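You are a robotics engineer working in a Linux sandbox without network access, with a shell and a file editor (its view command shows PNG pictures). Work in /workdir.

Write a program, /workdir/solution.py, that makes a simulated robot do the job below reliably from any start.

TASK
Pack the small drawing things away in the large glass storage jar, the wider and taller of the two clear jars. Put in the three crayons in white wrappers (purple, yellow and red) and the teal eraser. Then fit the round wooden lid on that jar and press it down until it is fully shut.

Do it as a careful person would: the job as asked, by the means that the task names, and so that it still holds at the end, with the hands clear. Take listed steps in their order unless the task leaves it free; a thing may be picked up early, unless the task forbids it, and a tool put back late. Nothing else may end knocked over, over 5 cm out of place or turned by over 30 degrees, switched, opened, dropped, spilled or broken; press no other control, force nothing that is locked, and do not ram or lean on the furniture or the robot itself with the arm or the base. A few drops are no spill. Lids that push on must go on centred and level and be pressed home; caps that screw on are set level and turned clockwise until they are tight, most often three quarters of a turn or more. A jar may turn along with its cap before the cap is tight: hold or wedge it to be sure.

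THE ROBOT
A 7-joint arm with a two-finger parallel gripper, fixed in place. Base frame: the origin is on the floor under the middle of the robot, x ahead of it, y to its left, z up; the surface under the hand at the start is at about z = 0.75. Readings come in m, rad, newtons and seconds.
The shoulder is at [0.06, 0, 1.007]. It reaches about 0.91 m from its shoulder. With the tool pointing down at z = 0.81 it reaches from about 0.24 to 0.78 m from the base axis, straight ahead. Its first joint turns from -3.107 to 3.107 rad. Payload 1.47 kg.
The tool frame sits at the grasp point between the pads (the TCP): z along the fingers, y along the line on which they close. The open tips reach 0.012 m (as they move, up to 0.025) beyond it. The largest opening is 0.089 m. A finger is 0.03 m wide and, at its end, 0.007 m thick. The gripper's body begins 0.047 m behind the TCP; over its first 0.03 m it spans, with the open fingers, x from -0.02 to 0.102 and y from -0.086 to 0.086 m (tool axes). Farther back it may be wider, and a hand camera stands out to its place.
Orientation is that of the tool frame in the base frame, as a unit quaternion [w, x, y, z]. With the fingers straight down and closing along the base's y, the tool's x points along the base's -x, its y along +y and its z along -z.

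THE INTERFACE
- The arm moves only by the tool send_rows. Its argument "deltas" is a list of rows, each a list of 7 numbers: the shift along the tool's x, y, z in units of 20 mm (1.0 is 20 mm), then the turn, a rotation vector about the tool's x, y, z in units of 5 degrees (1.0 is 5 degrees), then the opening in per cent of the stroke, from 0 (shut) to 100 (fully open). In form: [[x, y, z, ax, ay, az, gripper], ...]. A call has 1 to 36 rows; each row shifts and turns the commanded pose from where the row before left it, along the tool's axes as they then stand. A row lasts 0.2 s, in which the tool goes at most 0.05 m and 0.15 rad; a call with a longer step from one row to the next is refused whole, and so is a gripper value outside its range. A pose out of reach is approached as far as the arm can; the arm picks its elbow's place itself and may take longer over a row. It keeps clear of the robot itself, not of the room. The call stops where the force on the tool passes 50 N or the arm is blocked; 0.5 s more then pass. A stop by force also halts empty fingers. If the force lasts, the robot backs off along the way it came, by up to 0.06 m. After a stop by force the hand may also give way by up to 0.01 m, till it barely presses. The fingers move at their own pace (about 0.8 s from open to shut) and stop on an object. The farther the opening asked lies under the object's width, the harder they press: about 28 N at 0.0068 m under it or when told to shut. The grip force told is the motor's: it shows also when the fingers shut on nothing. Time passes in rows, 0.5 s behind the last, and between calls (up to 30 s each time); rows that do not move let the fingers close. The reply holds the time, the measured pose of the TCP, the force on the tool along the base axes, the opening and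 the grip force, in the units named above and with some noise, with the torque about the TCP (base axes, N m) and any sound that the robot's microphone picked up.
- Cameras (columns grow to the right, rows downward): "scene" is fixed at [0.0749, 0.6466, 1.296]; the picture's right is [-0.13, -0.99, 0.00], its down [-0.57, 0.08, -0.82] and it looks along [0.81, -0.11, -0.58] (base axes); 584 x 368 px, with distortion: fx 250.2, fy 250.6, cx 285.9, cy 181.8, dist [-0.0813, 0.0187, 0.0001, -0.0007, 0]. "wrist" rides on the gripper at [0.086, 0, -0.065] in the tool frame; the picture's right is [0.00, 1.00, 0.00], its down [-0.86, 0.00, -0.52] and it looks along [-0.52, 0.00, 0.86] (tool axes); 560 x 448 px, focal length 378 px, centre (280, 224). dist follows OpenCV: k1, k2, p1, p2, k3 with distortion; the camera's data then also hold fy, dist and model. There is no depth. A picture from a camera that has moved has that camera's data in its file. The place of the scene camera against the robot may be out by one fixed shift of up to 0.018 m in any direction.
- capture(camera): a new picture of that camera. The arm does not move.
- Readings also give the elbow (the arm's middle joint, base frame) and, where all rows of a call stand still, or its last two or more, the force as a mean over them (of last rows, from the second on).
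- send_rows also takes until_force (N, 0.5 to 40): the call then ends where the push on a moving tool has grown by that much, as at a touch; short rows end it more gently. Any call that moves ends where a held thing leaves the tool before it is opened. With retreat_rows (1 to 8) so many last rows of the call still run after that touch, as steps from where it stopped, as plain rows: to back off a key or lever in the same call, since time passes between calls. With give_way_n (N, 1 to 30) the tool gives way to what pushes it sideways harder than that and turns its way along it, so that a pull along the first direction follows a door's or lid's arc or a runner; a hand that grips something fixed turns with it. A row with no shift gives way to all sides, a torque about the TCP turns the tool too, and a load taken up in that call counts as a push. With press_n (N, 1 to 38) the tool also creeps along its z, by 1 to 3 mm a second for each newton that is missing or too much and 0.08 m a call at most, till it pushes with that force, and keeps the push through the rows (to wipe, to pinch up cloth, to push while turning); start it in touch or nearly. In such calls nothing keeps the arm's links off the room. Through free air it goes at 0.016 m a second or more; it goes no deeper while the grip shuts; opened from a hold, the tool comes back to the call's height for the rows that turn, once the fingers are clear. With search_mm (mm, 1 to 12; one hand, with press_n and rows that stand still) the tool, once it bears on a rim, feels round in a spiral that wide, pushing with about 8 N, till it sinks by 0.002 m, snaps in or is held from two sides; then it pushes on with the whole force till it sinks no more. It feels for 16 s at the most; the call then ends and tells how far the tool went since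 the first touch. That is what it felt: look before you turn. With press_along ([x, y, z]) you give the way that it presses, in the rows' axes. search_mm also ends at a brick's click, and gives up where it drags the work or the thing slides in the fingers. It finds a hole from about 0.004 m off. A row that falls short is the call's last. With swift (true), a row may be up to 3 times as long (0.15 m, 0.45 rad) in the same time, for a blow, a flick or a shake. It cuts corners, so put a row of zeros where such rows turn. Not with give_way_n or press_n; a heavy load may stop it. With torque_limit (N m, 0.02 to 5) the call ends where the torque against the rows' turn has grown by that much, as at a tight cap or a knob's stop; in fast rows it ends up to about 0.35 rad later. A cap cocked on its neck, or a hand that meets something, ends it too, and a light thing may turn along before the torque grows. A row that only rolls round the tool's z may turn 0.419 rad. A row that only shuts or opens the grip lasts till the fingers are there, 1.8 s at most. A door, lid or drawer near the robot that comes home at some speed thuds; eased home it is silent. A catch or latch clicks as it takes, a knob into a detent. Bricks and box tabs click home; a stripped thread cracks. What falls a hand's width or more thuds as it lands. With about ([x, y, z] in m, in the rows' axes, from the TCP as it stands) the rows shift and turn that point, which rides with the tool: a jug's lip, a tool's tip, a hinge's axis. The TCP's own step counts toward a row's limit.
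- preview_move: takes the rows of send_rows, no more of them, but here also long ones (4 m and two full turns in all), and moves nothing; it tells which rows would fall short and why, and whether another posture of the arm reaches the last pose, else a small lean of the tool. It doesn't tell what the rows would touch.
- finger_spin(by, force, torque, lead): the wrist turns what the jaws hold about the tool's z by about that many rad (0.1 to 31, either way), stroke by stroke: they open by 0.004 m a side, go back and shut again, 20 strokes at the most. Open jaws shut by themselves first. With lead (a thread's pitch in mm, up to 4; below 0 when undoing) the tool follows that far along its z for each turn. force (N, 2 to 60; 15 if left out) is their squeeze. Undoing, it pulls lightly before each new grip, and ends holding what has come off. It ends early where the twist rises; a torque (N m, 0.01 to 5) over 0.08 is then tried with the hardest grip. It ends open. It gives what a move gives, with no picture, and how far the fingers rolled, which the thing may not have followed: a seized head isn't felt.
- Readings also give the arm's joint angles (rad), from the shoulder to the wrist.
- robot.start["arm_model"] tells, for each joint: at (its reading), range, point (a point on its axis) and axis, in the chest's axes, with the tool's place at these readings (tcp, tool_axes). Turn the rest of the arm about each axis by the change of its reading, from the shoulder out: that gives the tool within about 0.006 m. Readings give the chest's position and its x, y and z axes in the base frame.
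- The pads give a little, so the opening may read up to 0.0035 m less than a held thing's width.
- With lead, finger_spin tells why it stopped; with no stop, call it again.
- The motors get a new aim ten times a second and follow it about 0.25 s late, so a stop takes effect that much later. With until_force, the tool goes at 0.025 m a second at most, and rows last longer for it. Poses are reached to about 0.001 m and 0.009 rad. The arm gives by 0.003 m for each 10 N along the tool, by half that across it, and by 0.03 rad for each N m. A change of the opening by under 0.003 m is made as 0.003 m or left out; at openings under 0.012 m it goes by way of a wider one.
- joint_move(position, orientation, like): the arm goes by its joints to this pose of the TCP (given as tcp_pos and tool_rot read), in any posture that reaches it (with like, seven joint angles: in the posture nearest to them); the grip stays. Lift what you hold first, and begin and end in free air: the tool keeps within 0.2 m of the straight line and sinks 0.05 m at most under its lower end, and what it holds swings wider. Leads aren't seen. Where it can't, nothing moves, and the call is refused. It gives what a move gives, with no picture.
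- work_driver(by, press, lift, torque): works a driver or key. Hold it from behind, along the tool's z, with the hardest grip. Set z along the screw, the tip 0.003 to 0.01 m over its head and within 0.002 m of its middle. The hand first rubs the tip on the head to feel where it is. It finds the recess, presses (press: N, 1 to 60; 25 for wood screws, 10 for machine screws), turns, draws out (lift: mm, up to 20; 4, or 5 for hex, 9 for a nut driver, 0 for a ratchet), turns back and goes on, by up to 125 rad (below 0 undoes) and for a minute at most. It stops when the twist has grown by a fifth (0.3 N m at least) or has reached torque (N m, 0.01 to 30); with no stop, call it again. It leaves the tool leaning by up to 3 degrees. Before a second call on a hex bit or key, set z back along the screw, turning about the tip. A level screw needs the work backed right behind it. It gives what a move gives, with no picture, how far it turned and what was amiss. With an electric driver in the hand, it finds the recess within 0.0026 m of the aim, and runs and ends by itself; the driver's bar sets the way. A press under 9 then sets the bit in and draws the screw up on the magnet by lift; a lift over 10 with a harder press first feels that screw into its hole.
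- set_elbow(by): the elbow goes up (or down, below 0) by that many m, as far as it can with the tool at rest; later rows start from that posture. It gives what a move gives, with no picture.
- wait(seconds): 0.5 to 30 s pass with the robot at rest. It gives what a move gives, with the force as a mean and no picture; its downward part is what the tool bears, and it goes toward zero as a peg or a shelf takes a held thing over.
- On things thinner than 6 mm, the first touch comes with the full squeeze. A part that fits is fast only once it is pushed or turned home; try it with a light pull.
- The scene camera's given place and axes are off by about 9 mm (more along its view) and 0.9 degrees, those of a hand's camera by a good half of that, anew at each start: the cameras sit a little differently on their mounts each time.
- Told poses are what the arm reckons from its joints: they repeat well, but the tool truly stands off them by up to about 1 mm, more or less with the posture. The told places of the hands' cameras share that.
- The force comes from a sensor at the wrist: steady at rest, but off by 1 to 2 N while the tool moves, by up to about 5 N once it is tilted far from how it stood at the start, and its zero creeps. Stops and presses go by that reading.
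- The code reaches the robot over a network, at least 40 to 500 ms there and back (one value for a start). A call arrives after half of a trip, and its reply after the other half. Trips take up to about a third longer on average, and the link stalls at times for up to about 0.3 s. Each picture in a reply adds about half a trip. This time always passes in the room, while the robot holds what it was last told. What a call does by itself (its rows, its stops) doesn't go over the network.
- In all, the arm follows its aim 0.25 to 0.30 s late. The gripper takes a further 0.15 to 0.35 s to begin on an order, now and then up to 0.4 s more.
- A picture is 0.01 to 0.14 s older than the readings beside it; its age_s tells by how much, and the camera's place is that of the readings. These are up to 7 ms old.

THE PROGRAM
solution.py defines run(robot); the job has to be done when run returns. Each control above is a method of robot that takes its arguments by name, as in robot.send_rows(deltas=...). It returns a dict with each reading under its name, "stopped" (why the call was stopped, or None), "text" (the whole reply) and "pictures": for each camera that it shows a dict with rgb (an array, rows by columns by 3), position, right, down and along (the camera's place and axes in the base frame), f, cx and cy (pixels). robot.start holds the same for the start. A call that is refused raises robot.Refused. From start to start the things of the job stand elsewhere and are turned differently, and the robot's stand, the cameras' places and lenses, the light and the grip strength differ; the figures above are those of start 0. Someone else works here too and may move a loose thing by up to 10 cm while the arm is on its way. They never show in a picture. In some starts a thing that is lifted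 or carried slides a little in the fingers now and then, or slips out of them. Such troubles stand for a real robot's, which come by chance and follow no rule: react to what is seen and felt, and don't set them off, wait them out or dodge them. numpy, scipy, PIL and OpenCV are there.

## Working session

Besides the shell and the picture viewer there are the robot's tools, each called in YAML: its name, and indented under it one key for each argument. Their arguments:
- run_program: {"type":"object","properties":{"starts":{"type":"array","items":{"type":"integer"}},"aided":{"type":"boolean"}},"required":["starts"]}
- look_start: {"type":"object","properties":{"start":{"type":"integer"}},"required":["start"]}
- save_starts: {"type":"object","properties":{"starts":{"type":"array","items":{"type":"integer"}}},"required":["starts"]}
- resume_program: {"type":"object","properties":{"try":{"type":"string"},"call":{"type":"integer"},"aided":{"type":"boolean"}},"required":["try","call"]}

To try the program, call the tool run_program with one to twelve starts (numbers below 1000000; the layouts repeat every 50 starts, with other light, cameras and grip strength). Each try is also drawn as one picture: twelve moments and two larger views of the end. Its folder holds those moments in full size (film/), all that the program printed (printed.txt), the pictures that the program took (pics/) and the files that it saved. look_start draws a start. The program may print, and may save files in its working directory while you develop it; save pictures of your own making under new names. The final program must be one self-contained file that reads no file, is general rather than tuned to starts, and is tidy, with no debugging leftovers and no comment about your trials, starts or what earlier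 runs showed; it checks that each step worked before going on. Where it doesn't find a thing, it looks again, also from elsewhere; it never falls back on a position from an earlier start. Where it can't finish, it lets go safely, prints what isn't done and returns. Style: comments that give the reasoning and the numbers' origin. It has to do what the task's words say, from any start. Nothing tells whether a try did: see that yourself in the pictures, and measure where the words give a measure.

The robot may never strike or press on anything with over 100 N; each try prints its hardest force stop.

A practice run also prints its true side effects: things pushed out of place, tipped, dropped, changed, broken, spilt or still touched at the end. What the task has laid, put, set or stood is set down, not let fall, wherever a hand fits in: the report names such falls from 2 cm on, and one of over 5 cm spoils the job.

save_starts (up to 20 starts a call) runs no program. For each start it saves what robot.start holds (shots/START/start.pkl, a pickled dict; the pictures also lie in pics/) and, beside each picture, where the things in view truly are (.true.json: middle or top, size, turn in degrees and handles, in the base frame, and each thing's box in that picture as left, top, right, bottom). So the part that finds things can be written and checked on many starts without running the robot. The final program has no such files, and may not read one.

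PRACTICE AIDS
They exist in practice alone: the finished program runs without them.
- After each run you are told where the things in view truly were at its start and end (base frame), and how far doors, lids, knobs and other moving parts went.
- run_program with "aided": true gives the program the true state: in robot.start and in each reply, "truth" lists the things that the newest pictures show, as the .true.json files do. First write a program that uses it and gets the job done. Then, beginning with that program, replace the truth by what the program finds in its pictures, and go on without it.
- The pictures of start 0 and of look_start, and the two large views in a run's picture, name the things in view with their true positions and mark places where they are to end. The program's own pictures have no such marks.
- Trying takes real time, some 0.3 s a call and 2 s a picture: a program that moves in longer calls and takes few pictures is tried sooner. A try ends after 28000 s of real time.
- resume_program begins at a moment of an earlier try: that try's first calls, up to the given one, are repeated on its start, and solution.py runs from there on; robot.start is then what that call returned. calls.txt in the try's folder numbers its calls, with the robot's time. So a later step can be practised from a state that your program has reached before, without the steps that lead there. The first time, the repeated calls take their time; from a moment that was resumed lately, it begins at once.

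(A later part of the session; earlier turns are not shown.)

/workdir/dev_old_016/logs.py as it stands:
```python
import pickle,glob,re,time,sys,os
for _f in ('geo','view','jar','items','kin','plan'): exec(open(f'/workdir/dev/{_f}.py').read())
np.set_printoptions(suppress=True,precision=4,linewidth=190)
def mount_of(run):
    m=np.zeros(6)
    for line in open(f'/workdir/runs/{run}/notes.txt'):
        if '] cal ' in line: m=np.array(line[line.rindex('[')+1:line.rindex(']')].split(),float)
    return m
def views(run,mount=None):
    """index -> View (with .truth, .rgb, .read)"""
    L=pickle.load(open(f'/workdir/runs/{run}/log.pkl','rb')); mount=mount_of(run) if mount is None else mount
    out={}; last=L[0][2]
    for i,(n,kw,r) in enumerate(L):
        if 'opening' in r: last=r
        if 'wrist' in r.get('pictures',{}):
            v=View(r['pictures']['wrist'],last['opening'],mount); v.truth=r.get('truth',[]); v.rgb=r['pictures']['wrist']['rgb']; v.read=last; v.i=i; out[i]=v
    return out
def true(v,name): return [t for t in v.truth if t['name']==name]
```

```bash
cd /workdir && cat dev/geo.py dev/view.py dev/jar.py
```

```text
import collections
import functools
import itertools

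import cv2
import numpy as np
from scipy.optimize import least_squares, minimize
from scipy.spatial.transform import Rotation

TABLE = 0.75
UP = np.array([0.0, 0.0, 1.0])
CAMERA_PLACE = np.array([0.086, 0.0, -0.065])
CAMERA_AXES = np.array([[0.0, 1.0, 0.0], [-0.8552, 0.0, -0.5182], [-0.5182, 0.0, 0.8552]]).T
JAR_RADIUS, JAR_HEIGHT = 0.050, 0.164
COLOURS = {"purple": (0.21, 0.41), "red": (0.69, 0.0), "yellow": (0.15, -0.51), "teal": (-0.58, 0.06), "wood": (0.20, -0.38)}
RIM = TABLE + JAR_HEIGHT
WHITE = np.array([0.04, 0.0])
REACH = 0.92
Item = collections.namedtuple("Item", "colour name length width height")
ITEMS = [Item("purple", "purple crayon", 0.092, 0.008, 0.008), Item("yellow", "yellow crayon", 0.092, 0.008, 0.008),
         Item("red", "red crayon", 0.092, 0.008, 0.008), Item("teal", "teal eraser", 0.062, 0.022, 0.012)]
Sighting = collections.namedtuple("Sighting", "sure item pose view")


class Trouble(Exception):
    """A step went wrong in a way that a fresh attempt may mend."""


def unit(v):
    return np.asarray(v, float) / np.linalg.norm(v)


def turn(rotation_vector):
    return Rotation.from_rotvec(np.asarray(rotation_vector, float)).as_matrix()


def level(angle):
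    """The level unit vector(s) at this angle from the base's x."""
    return np.stack([np.cos(angle), np.sin(angle), np.zeros_like(angle, dtype=float)], -1)


def wrap(angle):
    return (angle + np.pi) % (2 * np.pi) - np.pi


def tip_reach(opening):
    """How far the finger tips stand out beyond the TCP: 0.012 m open, 0.025 m shut, on an arc."""
    return 0.025 - 0.013 * (opening / 0.089) ** 2
def sample(image, pixels):
    """Bilinear samples of an image at an array of (column, row) places."""
    flat = np.asarray(pixels, np.float32).reshape(-1, 2)
    padded = np.zeros((-(-len(flat) // 1024) * 1024, 2), np.float32)
    padded[:len(flat)] = flat
    out = cv2.remap(image, padded.reshape(-1, 1024, 2), None, cv2.INTER_LINEAR, borderMode=cv2.BORDER_CONSTANT)
    return out.reshape(len(padded), -1)[:len(flat)].reshape(pixels.shape[:-1] + image.shape[2:])


class View:
    """A picture of the wrist camera. `mount` is the shared correction of the camera's told pose:
    a shift and a rotation vector in the camera's own axes."""

    def __init__(self, picture, opening, mount):
        self.mount = mount
        self.log = np.log(picture["rgb"].astype(np.float32) + 8)
        red, green, blue = np.moveaxis(cv2.GaussianBlur(self.log, (0, 0), 0.7), -1, 0)
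        tone = np.dstack([(red + green + blue) / 3, red - green, blue - green])
        self.tone = tone - np.median(tone[tone[..., 0] > np.percentile(tone[..., 0], 75) - 0.5], 0)
        self.told_place = np.array(picture["position"], float)
        axes = np.c_[picture["right"], picture["down"], picture["along"]]
        self.told_axes = Rotation.from_matrix(axes).as_matrix()
        self.f, self.centre = picture["f"], np.array([picture["cx"] - 0.5, picture["cy"] - 0.5])
        self.free = np.zeros(self.log.shape[:2], np.float32)
        self.free[3:-3, 3:-3] = 1
        tip = tip_reach(opening)
        for side in (-1, 1):
            finger = np.array([[x, side * (opening / 2 + y), tip + z] for x in (-0.017, 0.017) for y, z in
                               ((-0.003, 0.002), (0.010, 0.002), (-0.003, -0.055), (0.03, -0.055))])
            local = ((finger - CAMERA_PLACE) @ CAMERA_AXES - mount[:3]) @ turn(mount[3:])
            self.hide(self.f * local[:, :2] / local[:, 2:] + self.centre)

    def hide(self, pixels):
        cv2.fillConvexPoly(self.free, cv2.convexHull(np.round(pixels).astype(np.int32)), 0)

    @property
    def place(self):
        return self.told_place + self.told_axes @ self.mount[:3]

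    @property
    def axes(self):
        return self.told_axes @ turn(self.mount[3:])

    def project(self, points):
        local = (points - self.place) @ self.axes
        return self.f * local[..., :2] / np.maximum(local[..., 2:], 1e-3) + self.centre

    def rays(self, pixels):
        flat = (pixels - self.centre) / self.f
        return np.concatenate([flat, np.ones_like(flat[..., :1])], -1) @ self.axes.T

    def on_plane(self, pixels, z):
        rays = self.rays(pixels)
        return self.place + rays * ((z - self.place[2]) / np.minimum(rays[..., 2:], -1e-3))

    def likeness(self, colour):
        """For each pixel, 0 to 1: how fully it shows this colour."""
        wanted = np.array(COLOURS[colour], np.float32)
        share = self.tone[..., 1:] @ wanted / (wanted @ wanted)
        stray = np.abs(self.tone[..., 1:] @ (wanted[::-1] * np.float32([1, -1]))) / (wanted @ wanted)
        lit = np.clip((self.tone[..., 0] + 1.7) / 0.4, 0, 1)
        return np.clip(share, 0, 1) * np.exp(-(stray / 0.35) ** 2) * lit * self.free

    def sees(self, points):
        return sample(self.free, self.project(points)) > 0.99

    def from_above(self, z, step, reach=0.45):
        """The picture laid on the level plane at z, `step` m a cell, as far as `reach` from under the
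        camera. Gives the colours, where they are valid, and the cells' places; cell [j, i] is at x_i, y_j."""
        rows, columns = self.free.shape
        corners = self.on_plane(np.array([[0, 0], [columns, 0], [0, rows], [columns, rows]], float), z)[:, :2]
        low = np.maximum(corners.min(0), self.place[:2] - reach)
        high = np.maximum(np.minimum(corners.max(0), self.place[:2] + reach), low + 0.1)
        x, y = np.meshgrid(*(np.arange(int(a / step), int(b / step)) * step for a, b in zip(low, high)))
        cells = np.stack([x, y, np.full_like(x, z)], -1)
        pixels = self.project(cells)
        valid = (sample(self.free, pixels) > 0.99) & (np.linalg.norm(cells - self.place - (z - self.place[2]) * UP, axis=-1) < reach)
        return sample(self.log, pixels), valid, cells


def table_matches(views):
    """Pixel pairs at which two views show the same patch of the table's stains."""
    step, half, slack = 0.001, 16, 18
    maps = []
    for view in views:
        colours, valid, cells = view.from_above(TABLE, step, 0.4)
        detail = cv2.GaussianBlur(colours, (0, 0), 1.0) - cv2.GaussianBlur(colours, (0, 0), 5)
        valid &= colours.mean(-1) > np.percentile(view.log.mean(-1), 75) - 0.9
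        valid = cv2.erode(valid.astype(np.uint8), np.ones((2 * half + 9,) * 2), borderValue=0) > 0
        maps.append((detail, valid, cells))
    matches = []
    for a, b in itertools.combinations(range(len(views)), 2):
        (detail_a, valid_a, cells_a), (detail_b, valid_b, cells_b) = maps[a], maps[b]
        di, dj = np.round((cells_a[0, 0, :2] - cells_b[0, 0, :2]) / step).astype(int)
        here, there = [], []
        for j, i in np.argwhere(valid_a[::28, ::28]) * 28:
            m, n, r = j + dj, i + di, half + slack
            if not (r <= m < valid_b.shape[0] - r and r <= n < valid_b.shape[1] - r and valid_b[m, n]):
                continue
            fit = cv2.matchTemplate(detail_b[m - r:m + r + 1, n - r:n + r + 1],
                                    detail_a[j - half:j + half + 1, i - half:i + half + 1], cv2.TM_CCOEFF_NORMED)
            _, best, _, (u, v) = cv2.minMaxLoc(fit)
            if best < 0.6 or not (0 < u < 2 * slack and 0 < v < 2 * slack):
                continue
            patch = fit[v - 1:v + 2, u - 1:u + 2].astype(float)
            slope = np.array([patch[1, 2] - patch[1, 0], patch[2, 1] - patch[0, 1]]) / 2
            cross = (patch[2, 2] + patch[0, 0] - patch[0, 2] - patch[2, 0]) / 4
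            bend = -np.array([[patch[1, 2] + patch[1, 0] - 2 * best, cross], [cross, patch[2, 1] + patch[0, 1] - 2 * best]])
            if np.linalg.eigvalsh(bend)[0] < 0.04:      # a ridge: the patch could slide along it
                continue
            shift = np.array([u, v]) - slack + np.linalg.solve(bend, slope)
            here.append(cells_a[j, i])
            there.append(cells_b[m, n] + np.r_[shift * step, 0])
        if here:
            matches.append((views[a], views[a].project(np.array(here)), views[b], views[b].project(np.array(there))))
    return matches


def calibrate(views, mount):
    """Sets `mount` so that the table's stains fall on the same places from every view."""
    matches = table_matches(views)
    if not matches:
        return 0, np.inf
    spread = np.array([0.005] * 3 + [0.009] * 3)

    def gaps(trial):
        mount[:] = trial * spread
        return np.concatenate([(a.on_plane(pa, TABLE) - b.on_plane(pb, TABLE))[:, :2] for a, pa, b, pb in matches])

    trial = mount / spread
    for scale in (0.003, 0.001, 0.0004):
        trial = least_squares(lambda t: np.r_[gaps(t).ravel() / scale, 0.5 * t], trial, loss="cauchy").x
    misfit = np.linalg.norm(gaps(trial), axis=1)
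    return int((misfit < 0.001).sum()), np.median(misfit)
def jar_outline(view, centres, n, radius=JAR_RADIUS):
    """Points on the outline of a jar standing at each of `centres`, in four parts of n points: its two
    sides, the near arc of its foot and the near arc of its rim. Also gives the points a little to
    the brighter side of each: less glass lies in the way outside the jar and through its mouth."""
    towards = view.place[:2] - centres[:, :2]
    bearing = np.arctan2(towards[:, 1], towards[:, 0])[:, None]
    graze = np.arccos(np.clip(radius / np.linalg.norm(towards, axis=1), 0, 0.9))[:, None]
    sweep, flat = np.linspace(-1, 1, n), np.zeros(n)
    angle = bearing + graze * np.r_[flat - 1, flat + 1, 0.8 * sweep, 0.8 * sweep]
    height = JAR_HEIGHT * np.r_[0.52 + 0.42 * sweep, 0.52 + 0.42 * sweep, flat + 0.001, flat + 1]
    out = level(angle)
    inset = np.r_[flat, flat, flat + 0.001, flat + 0.0028]
    points = centres[:, None] + (radius - inset)[:, None] * out + height[:, None] * UP
    along = np.where(np.arange(4 * n)[:, None] < 2 * n, UP, np.cross(UP, out))
    brighter = out * np.r_[np.ones(3 * n), -np.ones(n)][:, None]
    pixels = view.project(points)
    tangent = view.project(points + 0.001 * along) - pixels
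    normal = tangent[..., ::-1] * [1, -1] / (np.linalg.norm(tangent, axis=-1, keepdims=True) + 1e-9)
    normal *= np.sign(np.sum(normal * (view.project(points + 0.001 * brighter) - pixels), -1, keepdims=True))
    return pixels, normal


def edge_field(view, blur):
    grey = cv2.GaussianBlur(view.log.mean(-1), (0, 0), blur)
    lit = cv2.erode(grey, np.ones((5, 5))) > np.percentile(grey, 75) - 1.2
    return np.dstack([cv2.Sobel(grey, cv2.CV_32F, 1, 0) / 8, cv2.Sobel(grey, cv2.CV_32F, 0, 1) / 8, view.free * lit])


def outline_votes(view, field, centres, n, floor=0.008, radius=JAR_RADIUS):
    pixels, normal = jar_outline(view, centres, n, radius)
    seen = sample(field, pixels)
    slope, weight = seen[..., :2], seen[..., 2]
    across = np.sum(slope * normal, -1)
    agreement = across ** 3 / (np.sum(slope ** 2, -1) + floor ** 2) ** 1.5
    return (agreement * weight).reshape(-1, 4, n).mean(-1), weight.reshape(-1, 4, n).mean(-1)


def outline_fit(views, fields, centres, n, floor=0.008):
    votes, seen = np.sum([outline_votes(view, field, centres, n, floor) for view, field in zip(views, fields)], 0)
    return votes @ [1, 1, 0.7, 0.5], seen @ [1, 1, 0.7, 0.5]


def search_jar(views, around, within):
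    """The likeliest place of the jar within a distance of a point, the share of its outline that fits there, and how much of it shows."""
    ticks = np.arange(-within, within + 1e-6, 0.004)
    centres = around + np.stack([*np.meshgrid(ticks, ticks), np.zeros((len(ticks),) * 2)], -1).reshape(-1, 3)
    centres = centres[(np.linalg.norm(centres - around, axis=1) <= within) & (np.linalg.norm(centres[:, :2], axis=1) < 0.88)]
    fields = [edge_field(view, 1.8) for view in views]
    votes, seen = np.concatenate([outline_fit(views, fields, part, 12) for part in np.array_split(centres, 1 + len(centres) // 4000)], 1)
    centre = refine_jar(views, centres[np.argmax(votes / np.sqrt(seen + 2))])
    votes, seen = outline_fit(views, fields, centre[None], 40)
    return centre, votes[0] / max(seen[0], 1e-6), seen[0]


def refine_jar(views, centre):
    for blur, floor in ((2.0, 0.008), (1.0, 0.03)):
        fields = [edge_field(view, blur) for view in views]
        best = minimize(lambda shift: -outline_fit(views, fields, centre[None] + np.r_[shift, 0] / 1000, 40, floor)[0][0], [0, 0],
                        method="Nelder-Mead", options={"initial_simplex": [[0, 0], [2, 0], [0, 2]], "xatol": 0.03, "fatol": 1})
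        centre = centre + np.r_[best.x, 0] / 1000
    return centre
```

```bash
cd /workdir && cat dev/items.py dev/lid.py dev/kin.py
```

```text
# ---------------------------------------------------------------- finding the crayons and the eraser

def probe(view, image, poses, z, xs, ys):
    """Samples of an image on a grid (xs along, ys across, in mm) laid at each (x, y, yaw) of poses."""
    along = level(poses[:, 2])[:, None, None]
    points = (np.c_[poses[:, :2], np.full(len(poses), z)][:, None, None]
              + along * np.array(xs)[:, None] / 1000 + np.cross(UP, along) * np.array(ys)[:, None, None] / 1000)
    return sample(image, view.project(points))


def crayon_cues(view, paint, poses, item):
    """A crayon runs from -46 to 46 mm: coloured butt to -41, white wrapper to 28 (printed in the
    middle), coloured point. Each cue is about 1 where a crayon lies so, and about 0 where none does."""
    z = TABLE + 0.6 * item.height
    tone = probe(view, view.tone, poses, z, (-37, -31, -25, 10, 17, 24), (-2, 0, 2, -6.5, 6.5))
    wrapper = tone[:, :3].mean(1)
    ridge = np.clip((wrapper[:, None, :, 0] - tone[:, 3:, :, 0]) / 0.25, -1, 1.3).reshape(-1, 4, 3).mean(2)
    white = np.exp(-(np.linalg.norm(wrapper[..., 1:] - WHITE, axis=-1) / 0.12) ** 2).mean(1)
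    point = probe(view, paint, poses, z, (30.5, 33, 36, 39), (-1, 1)).mean((1, 2))
    butt = probe(view, paint, poses, z, (-44.5, -43), (-1.5, 1.5)).mean((1, 2))
    beside = probe(view, paint, poses, z, (33, 38, 43), (-6.5, 6.5)).mean((1, 2))
    bright = np.minimum(1, 1.3 + np.median(wrapper[..., 0], axis=1))
    return np.c_[ridge, white, point / 0.8, 0.35 + butt, 1.2 - beside, bright]


def eraser_cues(view, paint, poses, item):
    """The eraser runs from -31 to 31 mm: teal sleeve to 7 (printed along the middle), then bare white
    rubber, which differs from the table mainly by the shadow round it."""
    top, half = TABLE + item.height, 500 * item.width

    def outside(image, xs, ys):
        # The outline is the top's edge on the far side and the foot's on the near side.
        return np.minimum(probe(view, image, poses, top, xs, ys), probe(view, image, poses, TABLE, xs, ys))

    sleeve, rubber, inner, outer = (-27, -20, -12, -4, 4), (12, 20, 27), (2 - half, half - 2), (-2 - half, half + 2)
    teal = probe(view, paint, poses, top, sleeve, inner).mean(2) / 0.8
    beside = outside(paint, sleeve, outer).mean((1, 2))
    ends = np.maximum(outside(paint, (-33,), inner), probe(view, paint, poses, top, (10,), inner)).mean((1, 2))
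    tone = probe(view, view.tone, poses, top, rubber, (3 - half, half - 3))
    white = np.exp(-(np.linalg.norm(tone[..., 1:] - WHITE, axis=-1) / 0.15) ** 2).mean((1, 2))
    shadow = outside(view.tone, rubber, outer)[..., 0]
    ridge = np.clip((tone[..., 0] - shadow) / 0.2, -1, 1).mean((1, 2))
    return np.c_[teal, 1 - beside, 1 - ends, white, 0.3 + 0.7 * ridge]


def fit_item(view, item):
    """The likeliest place of an item on the table, as a Sighting that is as sure as its weakest cue."""
    # The search starts from spots of the item's colour, which lie `lever` ahead of its middle.
    cues, lever, spot = (eraser_cues, -0.012, 0.005) if item.colour == "teal" else (crayon_cues, 0.034, 0.0015)
    paint = view.likeness(item.colour)

    def merit(poses):
        values = cues(view, paint, poses, item)
        return values.mean(1) + 0.5 * values.min(1)

    width = spot * view.f / (view.place[2] - TABLE)
    spots = cv2.GaussianBlur(paint, (0, 0), width) - cv2.GaussianBlur(paint, (0, 0), 3 * width)
    pixels = np.argwhere(spots > 0.12)[np.argsort(-spots[spots > 0.12]), ::-1]
    seeds = view.on_plane(pixels.astype(float), TABLE + item.height)
    seeds = seeds[np.sort(np.unique(np.round(seeds[:, :2] / 0.0025), axis=0, return_index=True)[1])]
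    seeds = seeds[np.linalg.norm(seeds[:, :2], axis=1) < REACH][:500]
    if not len(seeds):
        return Sighting(0.0, item, None, view)
    yaws = np.tile(np.radians(np.arange(0, 360, 4.0)), len(seeds))
    poses = np.c_[(np.repeat(seeds, 90, 0) - lever * level(yaws))[:, :2], yaws]
    rough = merit(poses).reshape(-1, 90)
    steps = np.array(list(itertools.product((0, -1, 1), repeat=3))) * [0.001, 0.001, 0.03]
    found = []
    for seed in np.argsort(-rough.max(1))[:12]:
        pose = poses[seed * 90 + rough[seed].argmax()]
        for size in (2, 2, 1, 1, 1, 0.5, 0.5, 0.25, 0.25):
            pose = pose + size * steps[merit(pose + size * steps).argmax()]
        found.append(pose)
    best = found[merit(np.array(found)).argmax()]
    return Sighting(float(cues(view, paint, best[None], item).min()), item, best, view)


def find_item(views, item):
    """The surest sighting of an item in these views. An eraser that fell may lie on its narrow side."""
    stances = {item, item._replace(width=item.height, height=item.width)}
    return max((fit_item(view, stance) for view in views for stance in stances), key=lambda seen: seen.sure)
def lid_outline(view, centre, axes, radius=0.050, n=72):
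    """The lid's outline as this view has it, for a top face at `centre` with these axes: the top's edge
    where the flank is turned away, the flange's lower edge where the flank shows."""
    out = level(np.arange(n) * 2 * np.pi / n) @ axes.T
    top = centre + radius * out
    shows = np.sum((view.place - top) * out, -1, keepdims=True) > 0
    return top - shows * 0.015 * axes[:, 2], out


def lid_edges(view, wood, centre, axes, span):
    """How far, in m, the wood ends outside the outline, along each of its spokes, and how surely."""
    points, out = lid_outline(view, centre, axes)
    offsets = np.linspace(-span, span, 41)
    pixels = view.project(points[:, None] + out[:, None] * offsets[:, None])
    profile = sample(wood, pixels)
    drop = profile[:, :-4] - profile[:, 4:]
    weights = np.clip(drop - 0.5 * drop.max(1, keepdims=True), 0, None) + 1e-9
    sure = (profile[:, :8].mean(1) - profile[:, -8:].mean(1) > 0.4) & (sample(view.free, pixels).min(1) > 0.99)
    return (weights @ offsets[2:-2] / weights.sum(1)), sure, out


def find_lid(view, z=TABLE + 0.025):
    wood = np.clip(view.likeness("wood") / 0.75, 0, 1)
    pixels = np.argwhere(cv2.erode(wood, np.ones((15, 15)))[::4, ::4] > 0.7)[:, ::-1] * 4.0
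    seeds = view.on_plane(pixels, z)
    if not len(seeds):
        return None, 0.0
    spokes = level(np.radians(np.arange(0, 360, 15.0)))
    inner, outer = (sample(wood, view.project(seeds[:, None] + r * spokes)) for r in (0.043, 0.062))
    centre = seeds[(inner * (1 - outer)).mean(1).argmax()]
    for span in (0.012, 0.006, 0.004):
        offset, sure, out = lid_edges(view, wood, centre, np.eye(3), span)
        if sure.sum() < 24:
            return None, 0.0
        fit = least_squares(lambda c: (offset - out[:, :2] @ c)[sure] / 0.001, np.zeros(2), loss="cauchy", x_scale=0.001)
        centre = centre + np.r_[fit.x, 0]
    return centre, np.sum(np.abs(fit.fun) < 1.2) / len(sure)
def tool_down(heading, pitch=0.0, roll=0.0):
    """Tool axes with the fingers down and the camera looking toward `heading`. A pitch over 0 swings
    the fingers that way and lowers the camera; a roll swings them along the line of the jaws."""
    return turn(heading * UP) @ turn([roll, 0, 0]) @ np.diag([-1.0, 1.0, -1.0]) @ turn([0, -pitch, 0])


def camera_pose(place, target, heading):
    """The tool pose that puts the camera at `place`, aimed at `target`, the picture's down toward `heading`."""
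    along = unit(target - place)
    down = unit(level(heading) - along * (level(heading) @ along))
    axes = np.c_[np.cross(down, along), down, along] @ CAMERA_AXES.T
    axes = Rotation.from_matrix(axes).as_matrix()
    return place - axes @ CAMERA_PLACE, axes


class Kinematics:
    def __init__(self, start):
        model, chest, frame = start["arm_model"], np.array(start["chest position"]), np.array(start["chest axes"])
        self.rest, self.limits = np.array(model["at"]), np.array(model["range"])
        self.points = chest + np.array(model["point"]) @ frame
        self.axes = np.array([unit(axis) for axis in model["axis"]]) @ frame
        self.rest_place, self.rest_tool = chest + np.array(model["tcp"]) @ frame, (np.array(model["tool_axes"]) @ frame).T

    def bearing(self, place):
        """The direction in which a place lies from the shoulder."""
        return np.arctan2(place[1] - self.points[0, 1], place[0] - self.points[0, 0])

    def forward(self, joints):
        """The tool's place and axes, and a point and the axis of each joint."""
        steps = turn(self.axes * (joints - self.rest)[:, None])
        rotation, shift, points, axes = np.eye(3), np.zeros(3), [], []
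        for point, axis, step in zip(self.points, self.axes, steps):
            points.append(rotation @ point + shift)
            axes.append(rotation @ axis)
            shift, rotation = shift + rotation @ (point - step @ point), rotation @ step
        return rotation @ self.rest_place + shift, rotation @ self.rest_tool, np.array(points), np.array(axes)

    def solve(self, place, tool, joints=None):
        """Joint angles for a pose, near `joints` or else near the upright posture; None unless the arm is at ease there."""
        if joints is None:
            bearing, heading = self.bearing(place), np.arctan2(-tool[0, 1], tool[1, 1]) 
            joints = np.array([bearing, 0.3, 0, 1.7, 0, 1.3, wrap(bearing - heading + np.pi)])
        low, high = self.limits[:, 0] + 0.08, self.limits[:, 1] - 0.08
        low[3], high[3] = 0.62, 2.8
        for _ in range(40):
            joints = np.clip(joints, low, high)
            at, axes, points, spins = self.forward(joints)
            error = np.r_[place - at, 0.3 * Rotation.from_matrix(tool @ axes.T).as_rotvec()]
            if np.linalg.norm(error) < 3e-4:
                return joints
            jacobian = np.vstack([np.cross(spins, at - points).T, 0.3 * spins.T])
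            change = jacobian.T @ np.linalg.solve(jacobian @ jacobian.T + 1e-4 * np.eye(6), error)
            joints = joints + change * min(1, 0.3 / np.abs(change).max())
        return None

    def follow(self, places, tool):
        """The postures along straight lines through `places`, 0.04 m apart at most, or None."""
        postures = [self.solve(places[0], tool)]
        for a, b in zip(places, places[1:]):
            for place in np.linspace(a, b, 2 + int(np.linalg.norm(b - a) / 0.04))[1:]:
                if postures[-1] is None:
                    return None
                postures.append(self.solve(place, tool, postures[-1]))
        return None if postures[-1] is None else np.array(postures)

    def forearm(self, joints):
        """Points on the middle line of the wrist and the forearm."""
        points = self.forward(joints)[2]
        over_flange = points[6] + (points[6] - self.forward(joints)[0]) * 0.66
        return np.r_[np.linspace(points[6], over_flange, 4), np.linspace(over_flange, points[5], 3), np.linspace(points[5], points[3], 10)]
```

```bash
cd /workdir && cat dev/plan.py dev/arm.py dev/devwrap.py
```

```text
def block(x, y, z, spacing):
    """Points on the faces of a box with these (low, high) bounds."""
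    axes = [np.linspace(a, b, 2 + int(abs(b - a) / spacing)) for a, b in (x, y, z)]
    grid = np.stack(np.meshgrid(*axes, indexing="ij"), -1)
    skin = np.ones(grid.shape[:3], bool)
    skin[1:-1, 1:-1, 1:-1] = False
    return grid[skin]


@functools.lru_cache(None)
def hand_points(opening):
    tip, half = tip_reach(opening), opening / 2
    side = [block((-0.015, 0.015), (half, half + 0.007), (tip - 0.014, tip), 0.008),
            block((-0.015, 0.015), (half, half + 0.013), (tip - 0.042, tip - 0.014), 0.012),
            block((-0.015, 0.015), (half, half + 0.022), (tip - 0.053, tip - 0.053), 0.012),
            block((-0.015, 0.015), (half, half + 0.032), (tip - 0.063, tip - 0.063), 0.012),
            block((-0.018, 0.018), (0.03, 0.053 + 0.4 * opening), (-0.10, -0.042), 0.015)]
    side = np.concatenate(side)
    return np.concatenate([side, side * [1, -1, 1],
                           block((-0.024, 0.024), (-0.052, 0.052), (-0.08, -0.047), 0.02),
                           block((-0.037, 0.037), (-0.052, 0.052), (-0.19, -0.08), 0.02),
                           block((-0.06, -0.037), (-0.035, 0.035), (-0.125, -0.08), 0.02),
                           block((0.078, 0.113), (-0.022, 0.022), (-0.103, -0.05), 0.02),
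                           block((0.037, 0.09), (-0.022, 0.022), (-0.125, -0.09), 0.02)])


def clearance(points, posts):
    """The least distance between points and upright cylinders on the table, given as (x, y, radius, height)."""
    posts = np.reshape(posts, (-1, 4))
    if not len(posts):
        return np.inf
    beside = np.linalg.norm(points[:, None, :2] - posts[:, :2], axis=-1) - posts[:, 2]
    above = points[:, 2:] - TABLE - posts[:, 3]
    return np.min(np.hypot(np.maximum(beside, 0), np.maximum(above, 0)) + np.minimum(np.maximum(beside, above), 0))


Item = collections.namedtuple("Item", "name length width height")
ITEMS = {"purple": Item("purple crayon", 0.092, 0.008, 0.008), "yellow": Item("yellow crayon", 0.092, 0.008, 0.008),
         "red": Item("red crayon", 0.092, 0.008, 0.008), "teal": Item("teal eraser", 0.062, 0.022, 0.012)}
Reach = collections.namedtuple("Reach", "tool high near place joints")
Grasp = collections.namedtuple("Grasp", "tool place opening held")
TRAVEL = 1.07


def reach_down(arm, tool, place, lift, load, posts):
    """A way from travel height down to `place`, upright for its last `lift` m, with its cost; None if there is none."""
    for pull in (0.0, 0.04, 0.08, 0.13):
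        high = np.r_[place[:2], max(TRAVEL, place[2] + lift)] - pull * level(arm.bearing(place))
        postures = arm.follow([high, place + lift * UP, place], tool)
        if postures is None or postures[0, 3] < 0.8:
            continue
        way = np.linspace(high, place + lift * UP, 12)
        room = min(min(clearance(at + load @ tool.T, posts) for at in way),
                   min(clearance(arm.forearm(joints), posts) for joints in postures) - 0.065)
        if room < 0.004:
            continue
        strain = (max(0, postures[:, 3].max() - 2.55) * 4 + max(0, 0.85 - postures[:, 3].min()) * 4
                  + max(0, 0.35 - postures[:, 5].min()) * 3 + max(0, np.abs(postures[:, 2]).max() - 0.4)
                  + max(0, np.abs(postures[:, 6]).max() - 2.6) + max(0, 0.025 - room) * 80)
        return Reach(tool, high, place + lift * UP, place, postures[0]), strain + 2 * pull
    return None


def cheapest(options, attempt):
    """Options are (cost, ...) with costs that `attempt` can only add to: the best of them, tried lazily."""
    best, least = None, np.inf
    for option in sorted(options, key=lambda o: o[0])[:120]:
        if option[0] >= least:
            break
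        result = attempt(*option[1:])
        if result and option[0] + result[1] < least:
            best, least = (result[0], option[1]), option[0] + result[1]
    if best is None:
        raise Trouble("the hand finds no way there")
    return best


def outreach(points, place, arm):
    """How far the low parts of the hand stand out behind the work, where the tall things of the desk are."""
    low = points[points[:, 2] < TABLE + 0.21]
    return max(0, np.max((low - place) @ level(arm.bearing(place))) - 0.06)


def grasp_at(item, pose, style):
    flip, skew, pitch, roll, offset = style
    heading = pose[2] + flip + skew
    tool = tool_down(heading, pitch, roll)
    opening = round(item.width / np.cos(skew) + 0.024 + 0.02 * abs(np.tan(skew)), 3)
    grip = np.r_[pose[:2], TABLE] + offset * item.length * level(pose[2] + flip)
    corner = tool @ [-0.015, 0, tip_reach(item.width)]
    place = np.r_[grip[:2] - corner[:2], TABLE + 0.001 - (hand_points(item.width) @ tool[2]).min()]
    body = block(((offset - 0.5) * item.length, (offset + 0.5) * item.length), (-item.width / 2, item.width / 2), (0, item.height), 0.03)
    held = (grip + body @ turn((heading + np.pi) * UP).T - place) @ tool
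    return Grasp(tool, place, opening, held)


def plan_grasp(arm, item, pose, posts, neighbours, tried=()):
    options = []
    for style in itertools.product((0, np.pi), (0, -0.3, 0.3, -0.6, 0.6), (-0.72, -0.6, -0.45, -0.3), (0, -0.15, 0.15), (0.25, 0.1)):
        flip, skew, pitch, roll, offset = style
        grasp = grasp_at(item, pose, style)
        hand = grasp.place + hand_points(grasp.opening) @ grasp.tool.T
        room = clearance(hand, posts)
        if room < 0.004:
            continue
        cost = (2.5 * abs(skew) + 8 * abs(roll) + 5 * abs(pitch + 0.68) + 4 * (0.25 - offset)
                + 120 * max(0, 0.025 - room)
                + 400 * max(0, 0.005 - clearance(hand[hand[:, 2] < TABLE + 0.03], neighbours))
                + 400 * max(0, 0.003 - clearance(grasp.place + grasp.held @ grasp.tool.T, posts))
                + 15 * outreach(hand, grasp.place, arm)
                + sum(0.7 + 0.7 * (old == style) for old in tried if old[0] == flip))
        options.append((cost, style, grasp))
    return cheapest(options, lambda _, grasp: reach_down(arm, grasp.tool, grasp.place, 0.03, hand_points(grasp.opening), posts))


def plan_drop(arm, item, held, jar):
    bearing = arm.bearing(jar)
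    hand = hand_points(item.width + 0.012)
    inside = np.r_[held, hand[hand[:, 2] > -0.015]]
    options = []
    for swing, pitch, lean in itertools.product(np.radians([0, -30, 30, -60, 60, -90, 90, -120, 120]), (0.45, 0.3, 0.15, 0), (0, 0.12, 0.25, 0.4)):
        heading = bearing + np.pi + swing
        tool = turn(-lean * level(bearing + np.pi / 2)) @ tool_down(heading, pitch)
        frame = turn(heading * UP)
        extent = inside @ tool.T @ frame
        shift = -frame @ np.r_[(extent.min(0) + extent.max(0))[:2] / 2, 0]
        gap = JAR_RADIUS - 0.003 - np.linalg.norm((shift + inside @ tool.T)[:, :2], axis=1).max()
        points = shift + hand @ tool.T
        z = RIM + 0.007 - points[np.linalg.norm(points[:, :2], axis=1) > JAR_RADIUS - 0.011, 2].min()
        place = np.r_[(jar + shift)[:2], z]
        lowest = z + (held @ tool.T)[:, 2].min()
        if gap > 0.003:
            cost = max(0, 0.016 - gap) * 200 + 20 * (lowest - TABLE) + 0.3 * abs(swing) + lean
            options.append((cost, tool, place, RIM + 0.025 - lowest))
    posts = [(*jar[:2], JAR_RADIUS, JAR_HEIGHT)]
    return cheapest(options, lambda tool, place, lift: reach_down(arm, tool, place, lift, np.r_[hand, held], posts))


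LID_AHEAD = 0.036
LID_GRIP = TABLE + 0.026


def plan_lid_grasp(arm, lid, posts, tried):
    hand = hand_points(0.089)
    options = []
    for heading in np.radians(np.arange(0, 360, 8.0)):
        tool, place = tool_down(heading), np.r_[lid[:2], LID_GRIP] - 0.052 * level(heading)
        swept = np.r_[hand, hand - [0.022, 0, 0]]
        points = place + swept @ tool.T
        room = clearance(points, posts)
        if room > 0.004:
            cost = (120 * max(0, 0.03 - room) + 10 * outreach(points, lid, arm) + 0.2 * abs(wrap(heading - arm.bearing(lid) - np.pi))
                    + sum(3 for old in tried if abs(wrap(old - heading)) < 0.07))
            options.append((cost, heading, tool, place))
    return cheapest(options, lambda _, tool, place: reach_down(arm, tool, place, 0.04, swept, posts))


def plan_lid_fit(arm, jar, offset, heading_now):
    hand = hand_points(0.089)
    options = []
    for heading in heading_now + np.radians(np.arange(0, 360, 15.0)):
        tool = tool_down(heading)
        place = np.r_[jar[:2], RIM + 0.015] - tool @ offset
        options.append((0.3 * abs(wrap(heading - heading_now)), heading, tool, place))
    return cheapest(options, lambda _, tool, place: reach_down(arm, tool, place, 0.035, hand, []))


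def plan_press(arm, jar):
    bearing, tip = arm.bearing(jar), tip_reach(0)
    options = []
    for lean in (0, 0.08, 0.16, 0.3):
        tool = tool_down(bearing + np.pi, -lean)
        touch = tool @ [-0.015 if lean else 0, 0, tip]
        options.append((4 * lean, lean, tool, np.r_[jar[:2], RIM + 0.015] - touch))
    return cheapest(options, lambda _, tool, place: reach_down(arm, tool, place, 0.025, hand_points(0), []))
class Arm(Kinematics):
    def __init__(self, robot):
        super().__init__(robot.start)
        self.robot, self.now = robot, robot.start
        self.jaws = 100.0
        self.mount = np.zeros(6)

    @property
    def place(self):
        return np.array(self.now["tcp_pos"], float)

    @property
    def tool(self):
        return Rotation.from_quat(np.roll(self.now["tool_rot"], -1)).as_matrix()

    @property
    def opening(self):
        return self.now["opening"]

    def send(self, rows, **options):
        """Sends rows of (shift, turn) in m and rad; gives the reason if the call was stopped."""
        units = [0.02] * 3 + [np.radians(5)] * 3
        for first in range(0, len(rows), 36):
            deltas = [(row / units).tolist() + [self.jaws] for row in np.array(rows[first:first + 36], float)]
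            self.now = self.robot.send_rows(deltas=deltas, **options)
            if self.now["stopped"]:
                break
        return self.now["stopped"]

    def glide(self, places, tool, step=0.03, **options):
        at, axes, rows = self.place, self.tool, []
        for place in places:
            spin = Rotation.from_matrix(axes.T @ tool).as_rotvec()
            n = 1 + int(max(np.linalg.norm(place - at) / step, np.linalg.norm(spin) / 0.1))
            rows += [np.r_[(axes @ turn(spin * i / n)).T @ (place - at), spin] / n for i in range(n)]
            at, axes = place, tool
        return self.send(rows, **options)

    def go(self, places, tool, step=0.03, within=0.002):
        """Through free air, to the last of `places`."""
        for _ in range(3):
            stopped = self.glide(places, tool, step)
            if np.linalg.norm(self.place - places[-1]) < within and Rotation.from_matrix(self.tool.T @ tool).magnitude() < 0.015:
                return
            if stopped:
                break
            places = places[-1:]
        raise Trouble(f"the arm did not get there ({stopped})")

    def swing(self, place, tool, joints):
        self.rise()
        orientation = np.roll(Rotation.from_matrix(tool).as_quat(), 1)
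        try:
            self.now = self.robot.joint_move(position=place.tolist(), orientation=orientation.tolist(), like=joints.tolist())
        except self.robot.Refused as refusal:
            raise Trouble(f"the arm cannot swing there ({refusal})") from refusal
        if np.linalg.norm(self.place - place) > 0.01:
            raise Trouble(f"the swing fell short ({self.now['stopped']})")

    def rise(self):
        for _ in range(3):
            if self.place[2] > TRAVEL - 0.02:
                return
            joints = np.array(self.now["joint angles"])
            for pull in (0.0, 0.04, 0.08, 0.13):
                high = np.r_[self.place[:2], TRAVEL] - pull * level(self.bearing(self.place))
                if self.solve(high, self.tool, joints) is not None:
                    break
            self.glide([self.place + 0.03 * UP, high], self.tool)

    def grip(self, opening, rows=3):
        self.jaws = float(np.clip(100 * opening / 0.089, 0, 100))
        self.send(np.zeros((rows, 6)))

    def look(self):
        self.send(np.zeros((1, 6)))
        return View(self.robot.capture(camera="wrist")["pictures"]["wrist"], self.opening, self.mount)


# ---------------------------------------------------------------- development logger
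import pickle, traceback
_LOG, _NOTES = [], []
np.set_printoptions(suppress=True, precision=4, linewidth=200)


def note(*a):
    _NOTES.append("[%d] " % len(_LOG) + " ".join("%.3f" % x if isinstance(x, float) and abs(x) > 0.1 else "%.4f" % x if isinstance(x, float) else str(x) for x in a))


class _Spy:
    def __init__(self, robot):
        self._r, self.start, self.Refused = robot, robot.start, robot.Refused
        _LOG.append(("start", {}, robot.start))

    def __getattr__(self, name):
        def call(**kw):
            r = getattr(self._r, name)(**kw)
            _LOG.append((name, kw, r))
            if r.get("stopped"):
                note("   stopped:", r["stopped"][:90])
            if "heard" in r["text"]:
                note("   ", r["text"][r["text"].index("heard"):][:60])
            return r
        return call


_run, _print = run, print


def print(*a):
    note("PRINT", *a)
    _print(*a)


def run(robot):
    try:
        _run(_Spy(robot))
    except Exception:
        note(traceback.format_exc())
        raise
    finally:
        pickle.dump(_LOG, open("log.pkl", "wb"))
        open("notes.txt", "w").write("\n".join(_NOTES) + "\n")
```

```bash
cd /workdir && cat dev/job.py; cat dev/x3.py; cat dev/logs.py
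```

```text
SURVEY = [(73, 63, 0.62, 0.3), (42, 42, 0.56, 0.0), (9, 21, 0.62, -0.3)]
WIDER = [(25, 5, 0.50, 0.0), (30, 35, 0.70, 0.0), (60, 55, 0.70, 0.0), (68, 85, 0.50, 0.0)]


class Job:
    def __init__(self, robot):
        self.arm = Arm(robot)
        self.jar = None
        self.lid = None
        self.lying = {}
        self.packed = set()
        self.rule = [View(robot.start["pictures"]["wrist"], robot.start["opening"], self.arm.mount)]

    # ---- looking

    def look_from(self, place, target, heading):
        place, tool = camera_pose(place, target, heading)
        joints = self.arm.solve(place, tool)
        if joints is None or place[2] < TRAVEL - 0.06:
            return None
        self.arm.swing(place, tool, joints)
        return self.arm.look()

    def overviews(self, stations):
        if self.arm.jaws < 100:
            self.arm.grip(0.089)
        for bearing, aim, radius, twist in stations:
            aim = np.radians(aim)
            view = self.look_from(radius * level(np.radians(bearing)) + 1.24 * UP, 0.64 * level(aim) + TABLE * UP, aim + np.pi + twist)
            if view:
                yield view

    def note(self, views):
        """Enters what lies on the table in these views."""
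        for colour in ITEMS:
            found = [find_item(view, colour) for view in views]
            note("item", colour, [round(float(f[1]), 2) for f in found])
            pose, sure = max(found, key=lambda f: f[1])
            if sure > 0.6 and np.linalg.norm(pose[:2] - self.jar[:2]) > JAR_RADIUS:
                self.lying[colour] = pose
        centre, sure = max(map(find_lid, views), key=lambda f: f[1])
        if sure > 0.45:
            self.lid = centre

    def find_jar(self, views=()):
        for stations in (SURVEY, WIDER + SURVEY):
            views = list(views) or list(self.overviews(stations))
            centre, fit, seen = search_jar(views, np.array([0.42, 0.42, TABLE]), 0.55)
            note("jar wide", centre, fit, seen)
            bearing, close = self.arm.bearing(centre), []
            for side in (-1.7, 1.7):
                heading = bearing + np.pi + side
                for back in (0.0, 0.05, 0.1, 0.15, 0.2):
                    view = self.look_from(centre - 0.16 * level(heading) - back * level(bearing) + 0.39 * UP, centre + 0.07 * UP, heading)
                    if view:
                        close.append(view)
                        break
            if len(self.rule) < 6:
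                self.rule += close
                note("cal", calibrate(self.rule, self.arm.mount), self.arm.mount)
            centre, fit, seen = search_jar(close or views, centre, 0.12)
            note("jar close", centre, fit, seen)
            if fit > 0.45 and seen > 2:
                self.jar = centre
                return
            views = ()
        raise Trouble("the large jar is not to be seen")

    def jar_in_place(self, view):
        """True if the view shows the jar where it is thought to be, False if it tells otherwise, None if it cannot tell."""
        centre, fit, seen = search_jar([view], self.jar, 0.005)
        note("jar check", centre - self.jar, fit, seen)
        if fit > 0.4 and seen > 1 and np.linalg.norm(centre - self.jar) < 0.008:
            return True
        if fit < 0.25 and seen > 1.5:
            return False
        centre, fit, seen = search_jar([view], self.jar, 0.12)
        note("jar near", centre - self.jar, fit, seen)
        return False if fit > 0.65 and seen > 2 else None

    def survey(self):
        views = list(self.overviews(SURVEY))
        self.rule += views
        note("cal", calibrate(self.rule, self.arm.mount), self.arm.mount)
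        self.find_jar(views)
        self.note(views)

    def seek(self, found):
        for view in self.overviews(SURVEY + WIDER):
            self.note([view])
            if found():
                return True
        return False

    def posts(self, with_lid=True):
        posts = [(*self.jar[:2], JAR_RADIUS, JAR_HEIGHT)]
        return posts + [(*self.lid[:2], 0.05, 0.025)] * (with_lid and self.lid is not None)

    # ---- the small things

    def holding(self, item):
        return 0.4 * item.height < self.arm.opening < item.width + 0.004 and self.arm.now["grasp_force"] > 5

    def sight_item(self, colour):
        """Looks at the item again; tells whether it and the jar are still about where they were."""
        view, before = self.arm.look(), self.lying[colour]
        pose, sure = find_item(view, colour)
        note("sight", colour, pose, sure)
        if sure > 0.55:
            self.lying[colour] = pose
        elif view.sees(np.r_[before[:2], TABLE] + np.linspace(-0.046, 0.046, 7)[:, None] * level(before[2])).all():
            del self.lying[colour]
            raise Trouble("it is no longer where it lay")
        if self.jar_in_place(view) is False:
            self.arm.rise()
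            self.find_jar()
            return False
        pose = self.lying[colour]
        return np.linalg.norm(pose[:2] - before[:2]) < 0.01 and abs(wrap(pose[2] - before[2])) < 0.15

    def pick(self, colour, tried):
        arm, item = self.arm, ITEMS[colour]
        for _ in range(4):
            neighbours = [(*(pose[:2] + x * level(pose[2])[:2]), ITEMS[other].width / 2, ITEMS[other].height)
                          for other, pose in self.lying.items() if other != colour
                          for x in np.linspace(-0.5, 0.5, 16) * (ITEMS[other].length - ITEMS[other].width)]
            way, style = plan_grasp(arm, item, self.lying[colour], self.posts(), neighbours, tried)
            note("grasp", colour, np.array(style), way.joints)
            arm.jaws = 100.0
            arm.rise()
            arm.send(np.zeros((1, 6)))
            arm.swing(way.high, way.tool, way.joints)
            if not self.sight_item(colour):
                continue
            grasp = grasp_at(item, self.lying[colour], style)
            near = grasp.place + 0.03 * UP
            arm.grip(grasp.opening, 1)
            arm.go([near + (way.high - near) * 0.35], grasp.tool)
            if self.sight_item(colour):
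                break
        else:
            raise Trouble("it does not stay in one place")
        tried.append(style)
        grasp = grasp_at(item, self.lying[colour], style)
        near = grasp.place + 0.03 * UP
        arm.go([near], grasp.tool, within=0.001)
        if arm.glide([grasp.place], grasp.tool, 0.005, until_force=5):
            arm.glide([arm.place + 0.001 * UP], grasp.tool)
        note("down", arm.place - grasp.place, arm.now["wrist_force"])
        arm.grip(max(0, item.width - 0.009))
        note("grip", arm.opening, arm.now["grasp_force"], arm.now["wrist_force"])
        del self.lying[colour]
        if not self.holding(item):
            arm.grip(grasp.opening)
            raise Trouble("the fingers missed it")
        arm.glide([near, way.high], grasp.tool, 0.025)
        if not self.holding(item):
            raise Trouble("it slipped out as it was lifted")
        return grasp

    def put_in(self, colour, grasp):
        arm, item = self.arm, ITEMS[colour]
        for _ in range(4):
            way, _ = plan_drop(arm, item, grasp.held, self.jar)
            arm.swing(way.high, way.tool, way.joints)
            arm.go([way.near], way.tool)
            if not self.holding(item):
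                raise Trouble("it slipped out on the way")
            if self.jar_in_place(arm.look()):
                stopped = arm.glide([way.place], way.tool, 0.005, until_force=3)
                note("lower", arm.place - way.place, stopped)
                if not self.holding(item):
                    raise Trouble("it slipped out over the jar")
                if arm.place[2] - way.place[2] < 0.04 and self.jar_in_place(arm.look()) is not False:
                    arm.grip(item.width + 0.012)
                    arm.go([way.near, way.high], way.tool, within=0.005)
                    return
                arm.go([way.near, way.high], way.tool, within=0.005)
            self.find_jar()
        raise Trouble("it does not go into the jar")

    def pack(self, colour):
        tried = []
        for _ in range(6):
            try:
                if colour not in self.lying and not self.seek(lambda: colour in self.lying):
                    return False
                self.put_in(colour, self.pick(colour, tried))
                self.packed.add(colour)
                return True
            except Trouble as trouble:
                print(f"{ITEMS[colour].name}: {trouble}")
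                self.arm.rise()
        return False

    # ---- the lid

    def sight_lid(self):
        view, before = self.arm.look(), self.lid
        centre, sure = find_lid(view)
        note("lid", centre, sure)
        if sure < 0.4:
            self.lid = None
            raise Trouble("it is no longer where it lay")
        self.lid = centre
        if self.jar_in_place(view) is False:
            self.find_jar()
            return False
        return np.linalg.norm(centre - before) < 0.012

    def pick_lid(self, tried):
        arm = self.arm
        way, heading = plan_lid_grasp(arm, self.lid, self.posts(False), tried)
        arm.grip(0.089, 1)
        arm.swing(way.high, way.tool, way.joints)
        ahead = level(heading)
        if not self.sight_lid():
            return False
        arm.go([way.near + (way.high - way.near) * 0.3], way.tool)
        if not self.sight_lid():
            return False
        tried.append(heading)
        centre = np.r_[self.lid[:2], LID_GRIP]
        arm.go([centre - 0.052 * ahead + 0.025 * UP], way.tool, within=0.001)
        if arm.glide([centre - 0.052 * ahead], way.tool, 0.005, until_force=4):
            raise Trouble("the fingers came down on something")
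        arm.glide([centre - 0.032 * ahead], way.tool, 0.002)
        arm.grip(0.0859)
        note("lid grip", np.degrees(heading), arm.opening, arm.now["grasp_force"])
        if arm.now["grasp_force"] > 8:
            arm.grip(0.080)
            note("lid grip", arm.opening, arm.now["grasp_force"])
            if arm.opening > 0.087:
                arm.glide([arm.place + 0.04 * UP, way.high], way.tool, 0.015)
                note("lid lifted", arm.opening, arm.now["grasp_force"], arm.now["wrist_force"])
                if arm.opening > 0.087:
                    return heading
        arm.grip(0.089)
        arm.glide([arm.place - 0.01 * ahead, arm.place - 0.01 * ahead + 0.04 * UP], way.tool)
        return False

    def fit_lid(self, heading):
        arm = self.arm
        offset = np.array([-LID_AHEAD, 0, LID_GRIP - TABLE - 0.025])
        arm.look()
        way, heading = plan_lid_fit(arm, self.jar, offset, heading)
        arm.swing(way.high, way.tool, way.joints)
        self.jar_in_place(arm.look())
        arm.go([way.near - 0.06 * level(heading)], way.tool, 0.015, within=0.01)
        self.jar_in_place(arm.look())
        arm.go([way.near], way.tool, 0.015, within=0.0005)
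        self.jar_in_place(arm.look())
        stopped = arm.glide([way.place - 0.004 * UP], way.tool, 0.002, until_force=3)
        note("lid down", arm.place - way.place, stopped, arm.now["wrist_force"], arm.opening)
        arm.look()
        arm.grip(0.089)
        arm.glide([arm.place - 0.008 * level(heading), arm.place - 0.008 * level(heading) + 0.04 * UP], way.tool, 0.008)
        arm.look()

    def press_lid(self):
        arm = self.arm
        way, _ = plan_press(arm, self.jar)
        arm.swing(way.high, way.tool, way.joints)
        arm.look()
        arm.grip(0)
        arm.go([way.near], way.tool, within=0.001)
        arm.glide([way.place - 0.004 * UP], way.tool, 0.002, until_force=3)
        note("touch", arm.place - way.place, arm.now["wrist_force"])
        for force in (6, 12, 18, 24, 30, 38):
            arm.send(np.zeros((4, 6)), press_n=force, press_along=(-way.tool[2]).tolist())
            note("press", force, arm.place - way.place, arm.now["wrist_force"], arm.now["text"].split("\n")[-1][:60])
            if "snap" in arm.now["text"]:
                break
        arm.go([way.near, way.high], way.tool, within=0.005)
        arm.look()

    def shut(self):
        tried = []
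        for _ in range(10):
            try:
                if self.lid is None and not self.seek(lambda: self.lid is not None):
                    return False
                heading = self.pick_lid(tried)
                if heading is not False:
                    self.fit_lid(heading)
                    self.press_lid()
                    return True
            except Trouble as trouble:
                print(f"lid: {trouble}")
            self.arm.rise()
        return False


def run(robot):
    job = Job(robot)
    job.survey()
    for colour in ITEMS:
        print(ITEMS[colour].name, job.pack(colour))
    print("lid", job.shut())
def flat(heading, side, dip=0.0):
    z = np.cos(dip) * level(heading) - np.sin(dip) * UP
    x = side * level(heading + np.pi / 2)
    return np.c_[x, np.cross(z, x), z]

def run(robot):
    job = Job(robot); arm = job.arm
    def truth(tag):
        r = robot.capture(camera="wrist")
        robot.capture(camera="scene")
        T = {t["name"]: t for t in r["truth"]}
        note(tag, arm.place, arm.opening, arm.now["grasp_force"], arm.now["wrist_force"], arm.now["joint angles"], [(n, T[n]["centre"], T[n]["tilt"]) for n in ("lid", "glass storage jar") if n in T])
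        return T
    T = {t["name"]: t for t in robot.start["truth"]}
    lid, jar = np.array(T["lid"]["centre"]), np.array(T["glass storage jar"]["centre"])
    V = level(np.pi / 4)
    edge = lid @ V - 0.105
    h = np.pi / 4 + np.pi
    tool = tool_down(h)
    p = np.r_[lid[:2], TRAVEL] + 0.062 * V
    arm.swing(p, tool, arm.solve(p, tool))
    arm.grip(0.07)
    truth("above")
    arm.go([np.r_[p[:2], TABLE + 0.026]], tool)
    goal = lid - (0.105 - 0.022) * V
    arm.glide([np.r_[goal[:2], TABLE + 0.026] + 0.0505 * V], tool, 0.005)
    T = truth("pushed")
    arm.glide([arm.place + 0.005 * V, arm.place + 0.005 * V + 0.15 * UP], tool)
    T = truth("over")
    lid = np.array(T["lid"]["centre"])
    h = np.pi / 4 + np.radians(10)
    side = 1
    tool = flat(h, side)
    grip = np.r_[lid[:2], TABLE + 0.013] - (0.0455 - 0.015 + 0.024) * level(h)
    back = grip - 0.05 * level(h)
    high = back + 0.2 * UP
    q = arm.solve(high, tool, np.array([-0.6, 0.3, 0.2, 2.4, 1.7, 1.4, 1.5 * side]))
    note(q)
    arm.swing(high, tool, q)
    truth("flat high")
    arm.grip(0.05)
    arm.go([back], tool, 0.02)
    truth("back")
    arm.glide([grip], tool, 0.004, until_force=4)
    truth("at")
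    arm.grip(0.015)
    truth("gripped")
    arm.glide([grip + 0.01 * UP, grip + 0.03 * UP + 0.03 * level(h), grip + 0.25 * UP + 0.03 * level(h)], tool, 0.015)
    truth("lifted")
    h2 = arm.bearing(jar) + np.radians(55)
    dip = np.radians(18)
    tool = flat(h2, side, dip)
    # the lid's frame in the tool: its middle 0.0545 ahead of the TCP
    hinge_local = (0.0545 + 0.0465) * tool[:, 2] + 0.0025 * side * -tool[:, 1] * np.sign(tool[2, 1]) * side
    hinge = np.r_[jar[:2], RIM] + 0.0475 * level(h2)
    place = hinge - hinge_local
    note("place", place, hinge_local)
    q = arm.solve(place + 0.12 * UP, tool, np.array(arm.now["joint angles"]))
    note(q)
    arm.glide([place + 0.12 * UP], tool, 0.02)
    truth("over jar")
    arm.go([place + 0.025 * UP], tool, 0.015)
    truth("near jar")
    stopped = arm.glide([place - 0.003 * UP], tool, 0.002, until_force=2)
    truth("down")
    note(arm.place - place)
    up = tool[:, 1] * np.sign(tool[2, 1])
    arm.jaws = 100 * 0.030 / 0.089
    arm.glide([arm.place + 0.002 * up], tool)
    arm.send(np.zeros((3, 6)))
    truth("opened")
    for k in range(3):
        arm.glide([arm.place - 0.008 * level(h2)], tool, 0.002)
        truth("drawn")
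    arm.glide([arm.place - 0.02 * level(h2), arm.place - 0.02 * level(h2) + 0.1 * UP], tool)
    truth("away")
    job.jar = np.r_[jar[:2], TABLE]
    job.press_lid()
    truth("end")
import pickle,glob,re,time,sys,os
for _f in ('geo','view','jar','items','lid','kin'): exec(open(f'/workdir/dev/{_f}.py').read())
np.set_printoptions(suppress=True,precision=4,linewidth=190)
def mount_of(run):
    m=np.zeros(6)
    for line in open(f'/workdir/runs/{run}/notes.txt'):
        if '] cal ' in line: m=np.array(line[line.rindex('[')+1:line.rindex(']')].split(),float)
    return m
def views(run,mount=None):
    """index -> View (with .truth, .rgb, .read)"""
    L=pickle.load(open(f'/workdir/runs/{run}/log.pkl','rb')); mount=mount_of(run) if mount is None else mount
    out={}; last=L[0][2]
    for i,(n,kw,r) in enumerate(L):
        if 'opening' in r: last=r
        if 'wrist' in r.get('pictures',{}):
            v=View(r['pictures']['wrist'],last['opening'],mount); v.truth=r.get('truth',[]); v.rgb=r['pictures']['wrist']['rgb']; v.read=last; v.i=i; out[i]=v
    return out
def true(v,name): return [t for t in v.truth if t['name']==name]
```

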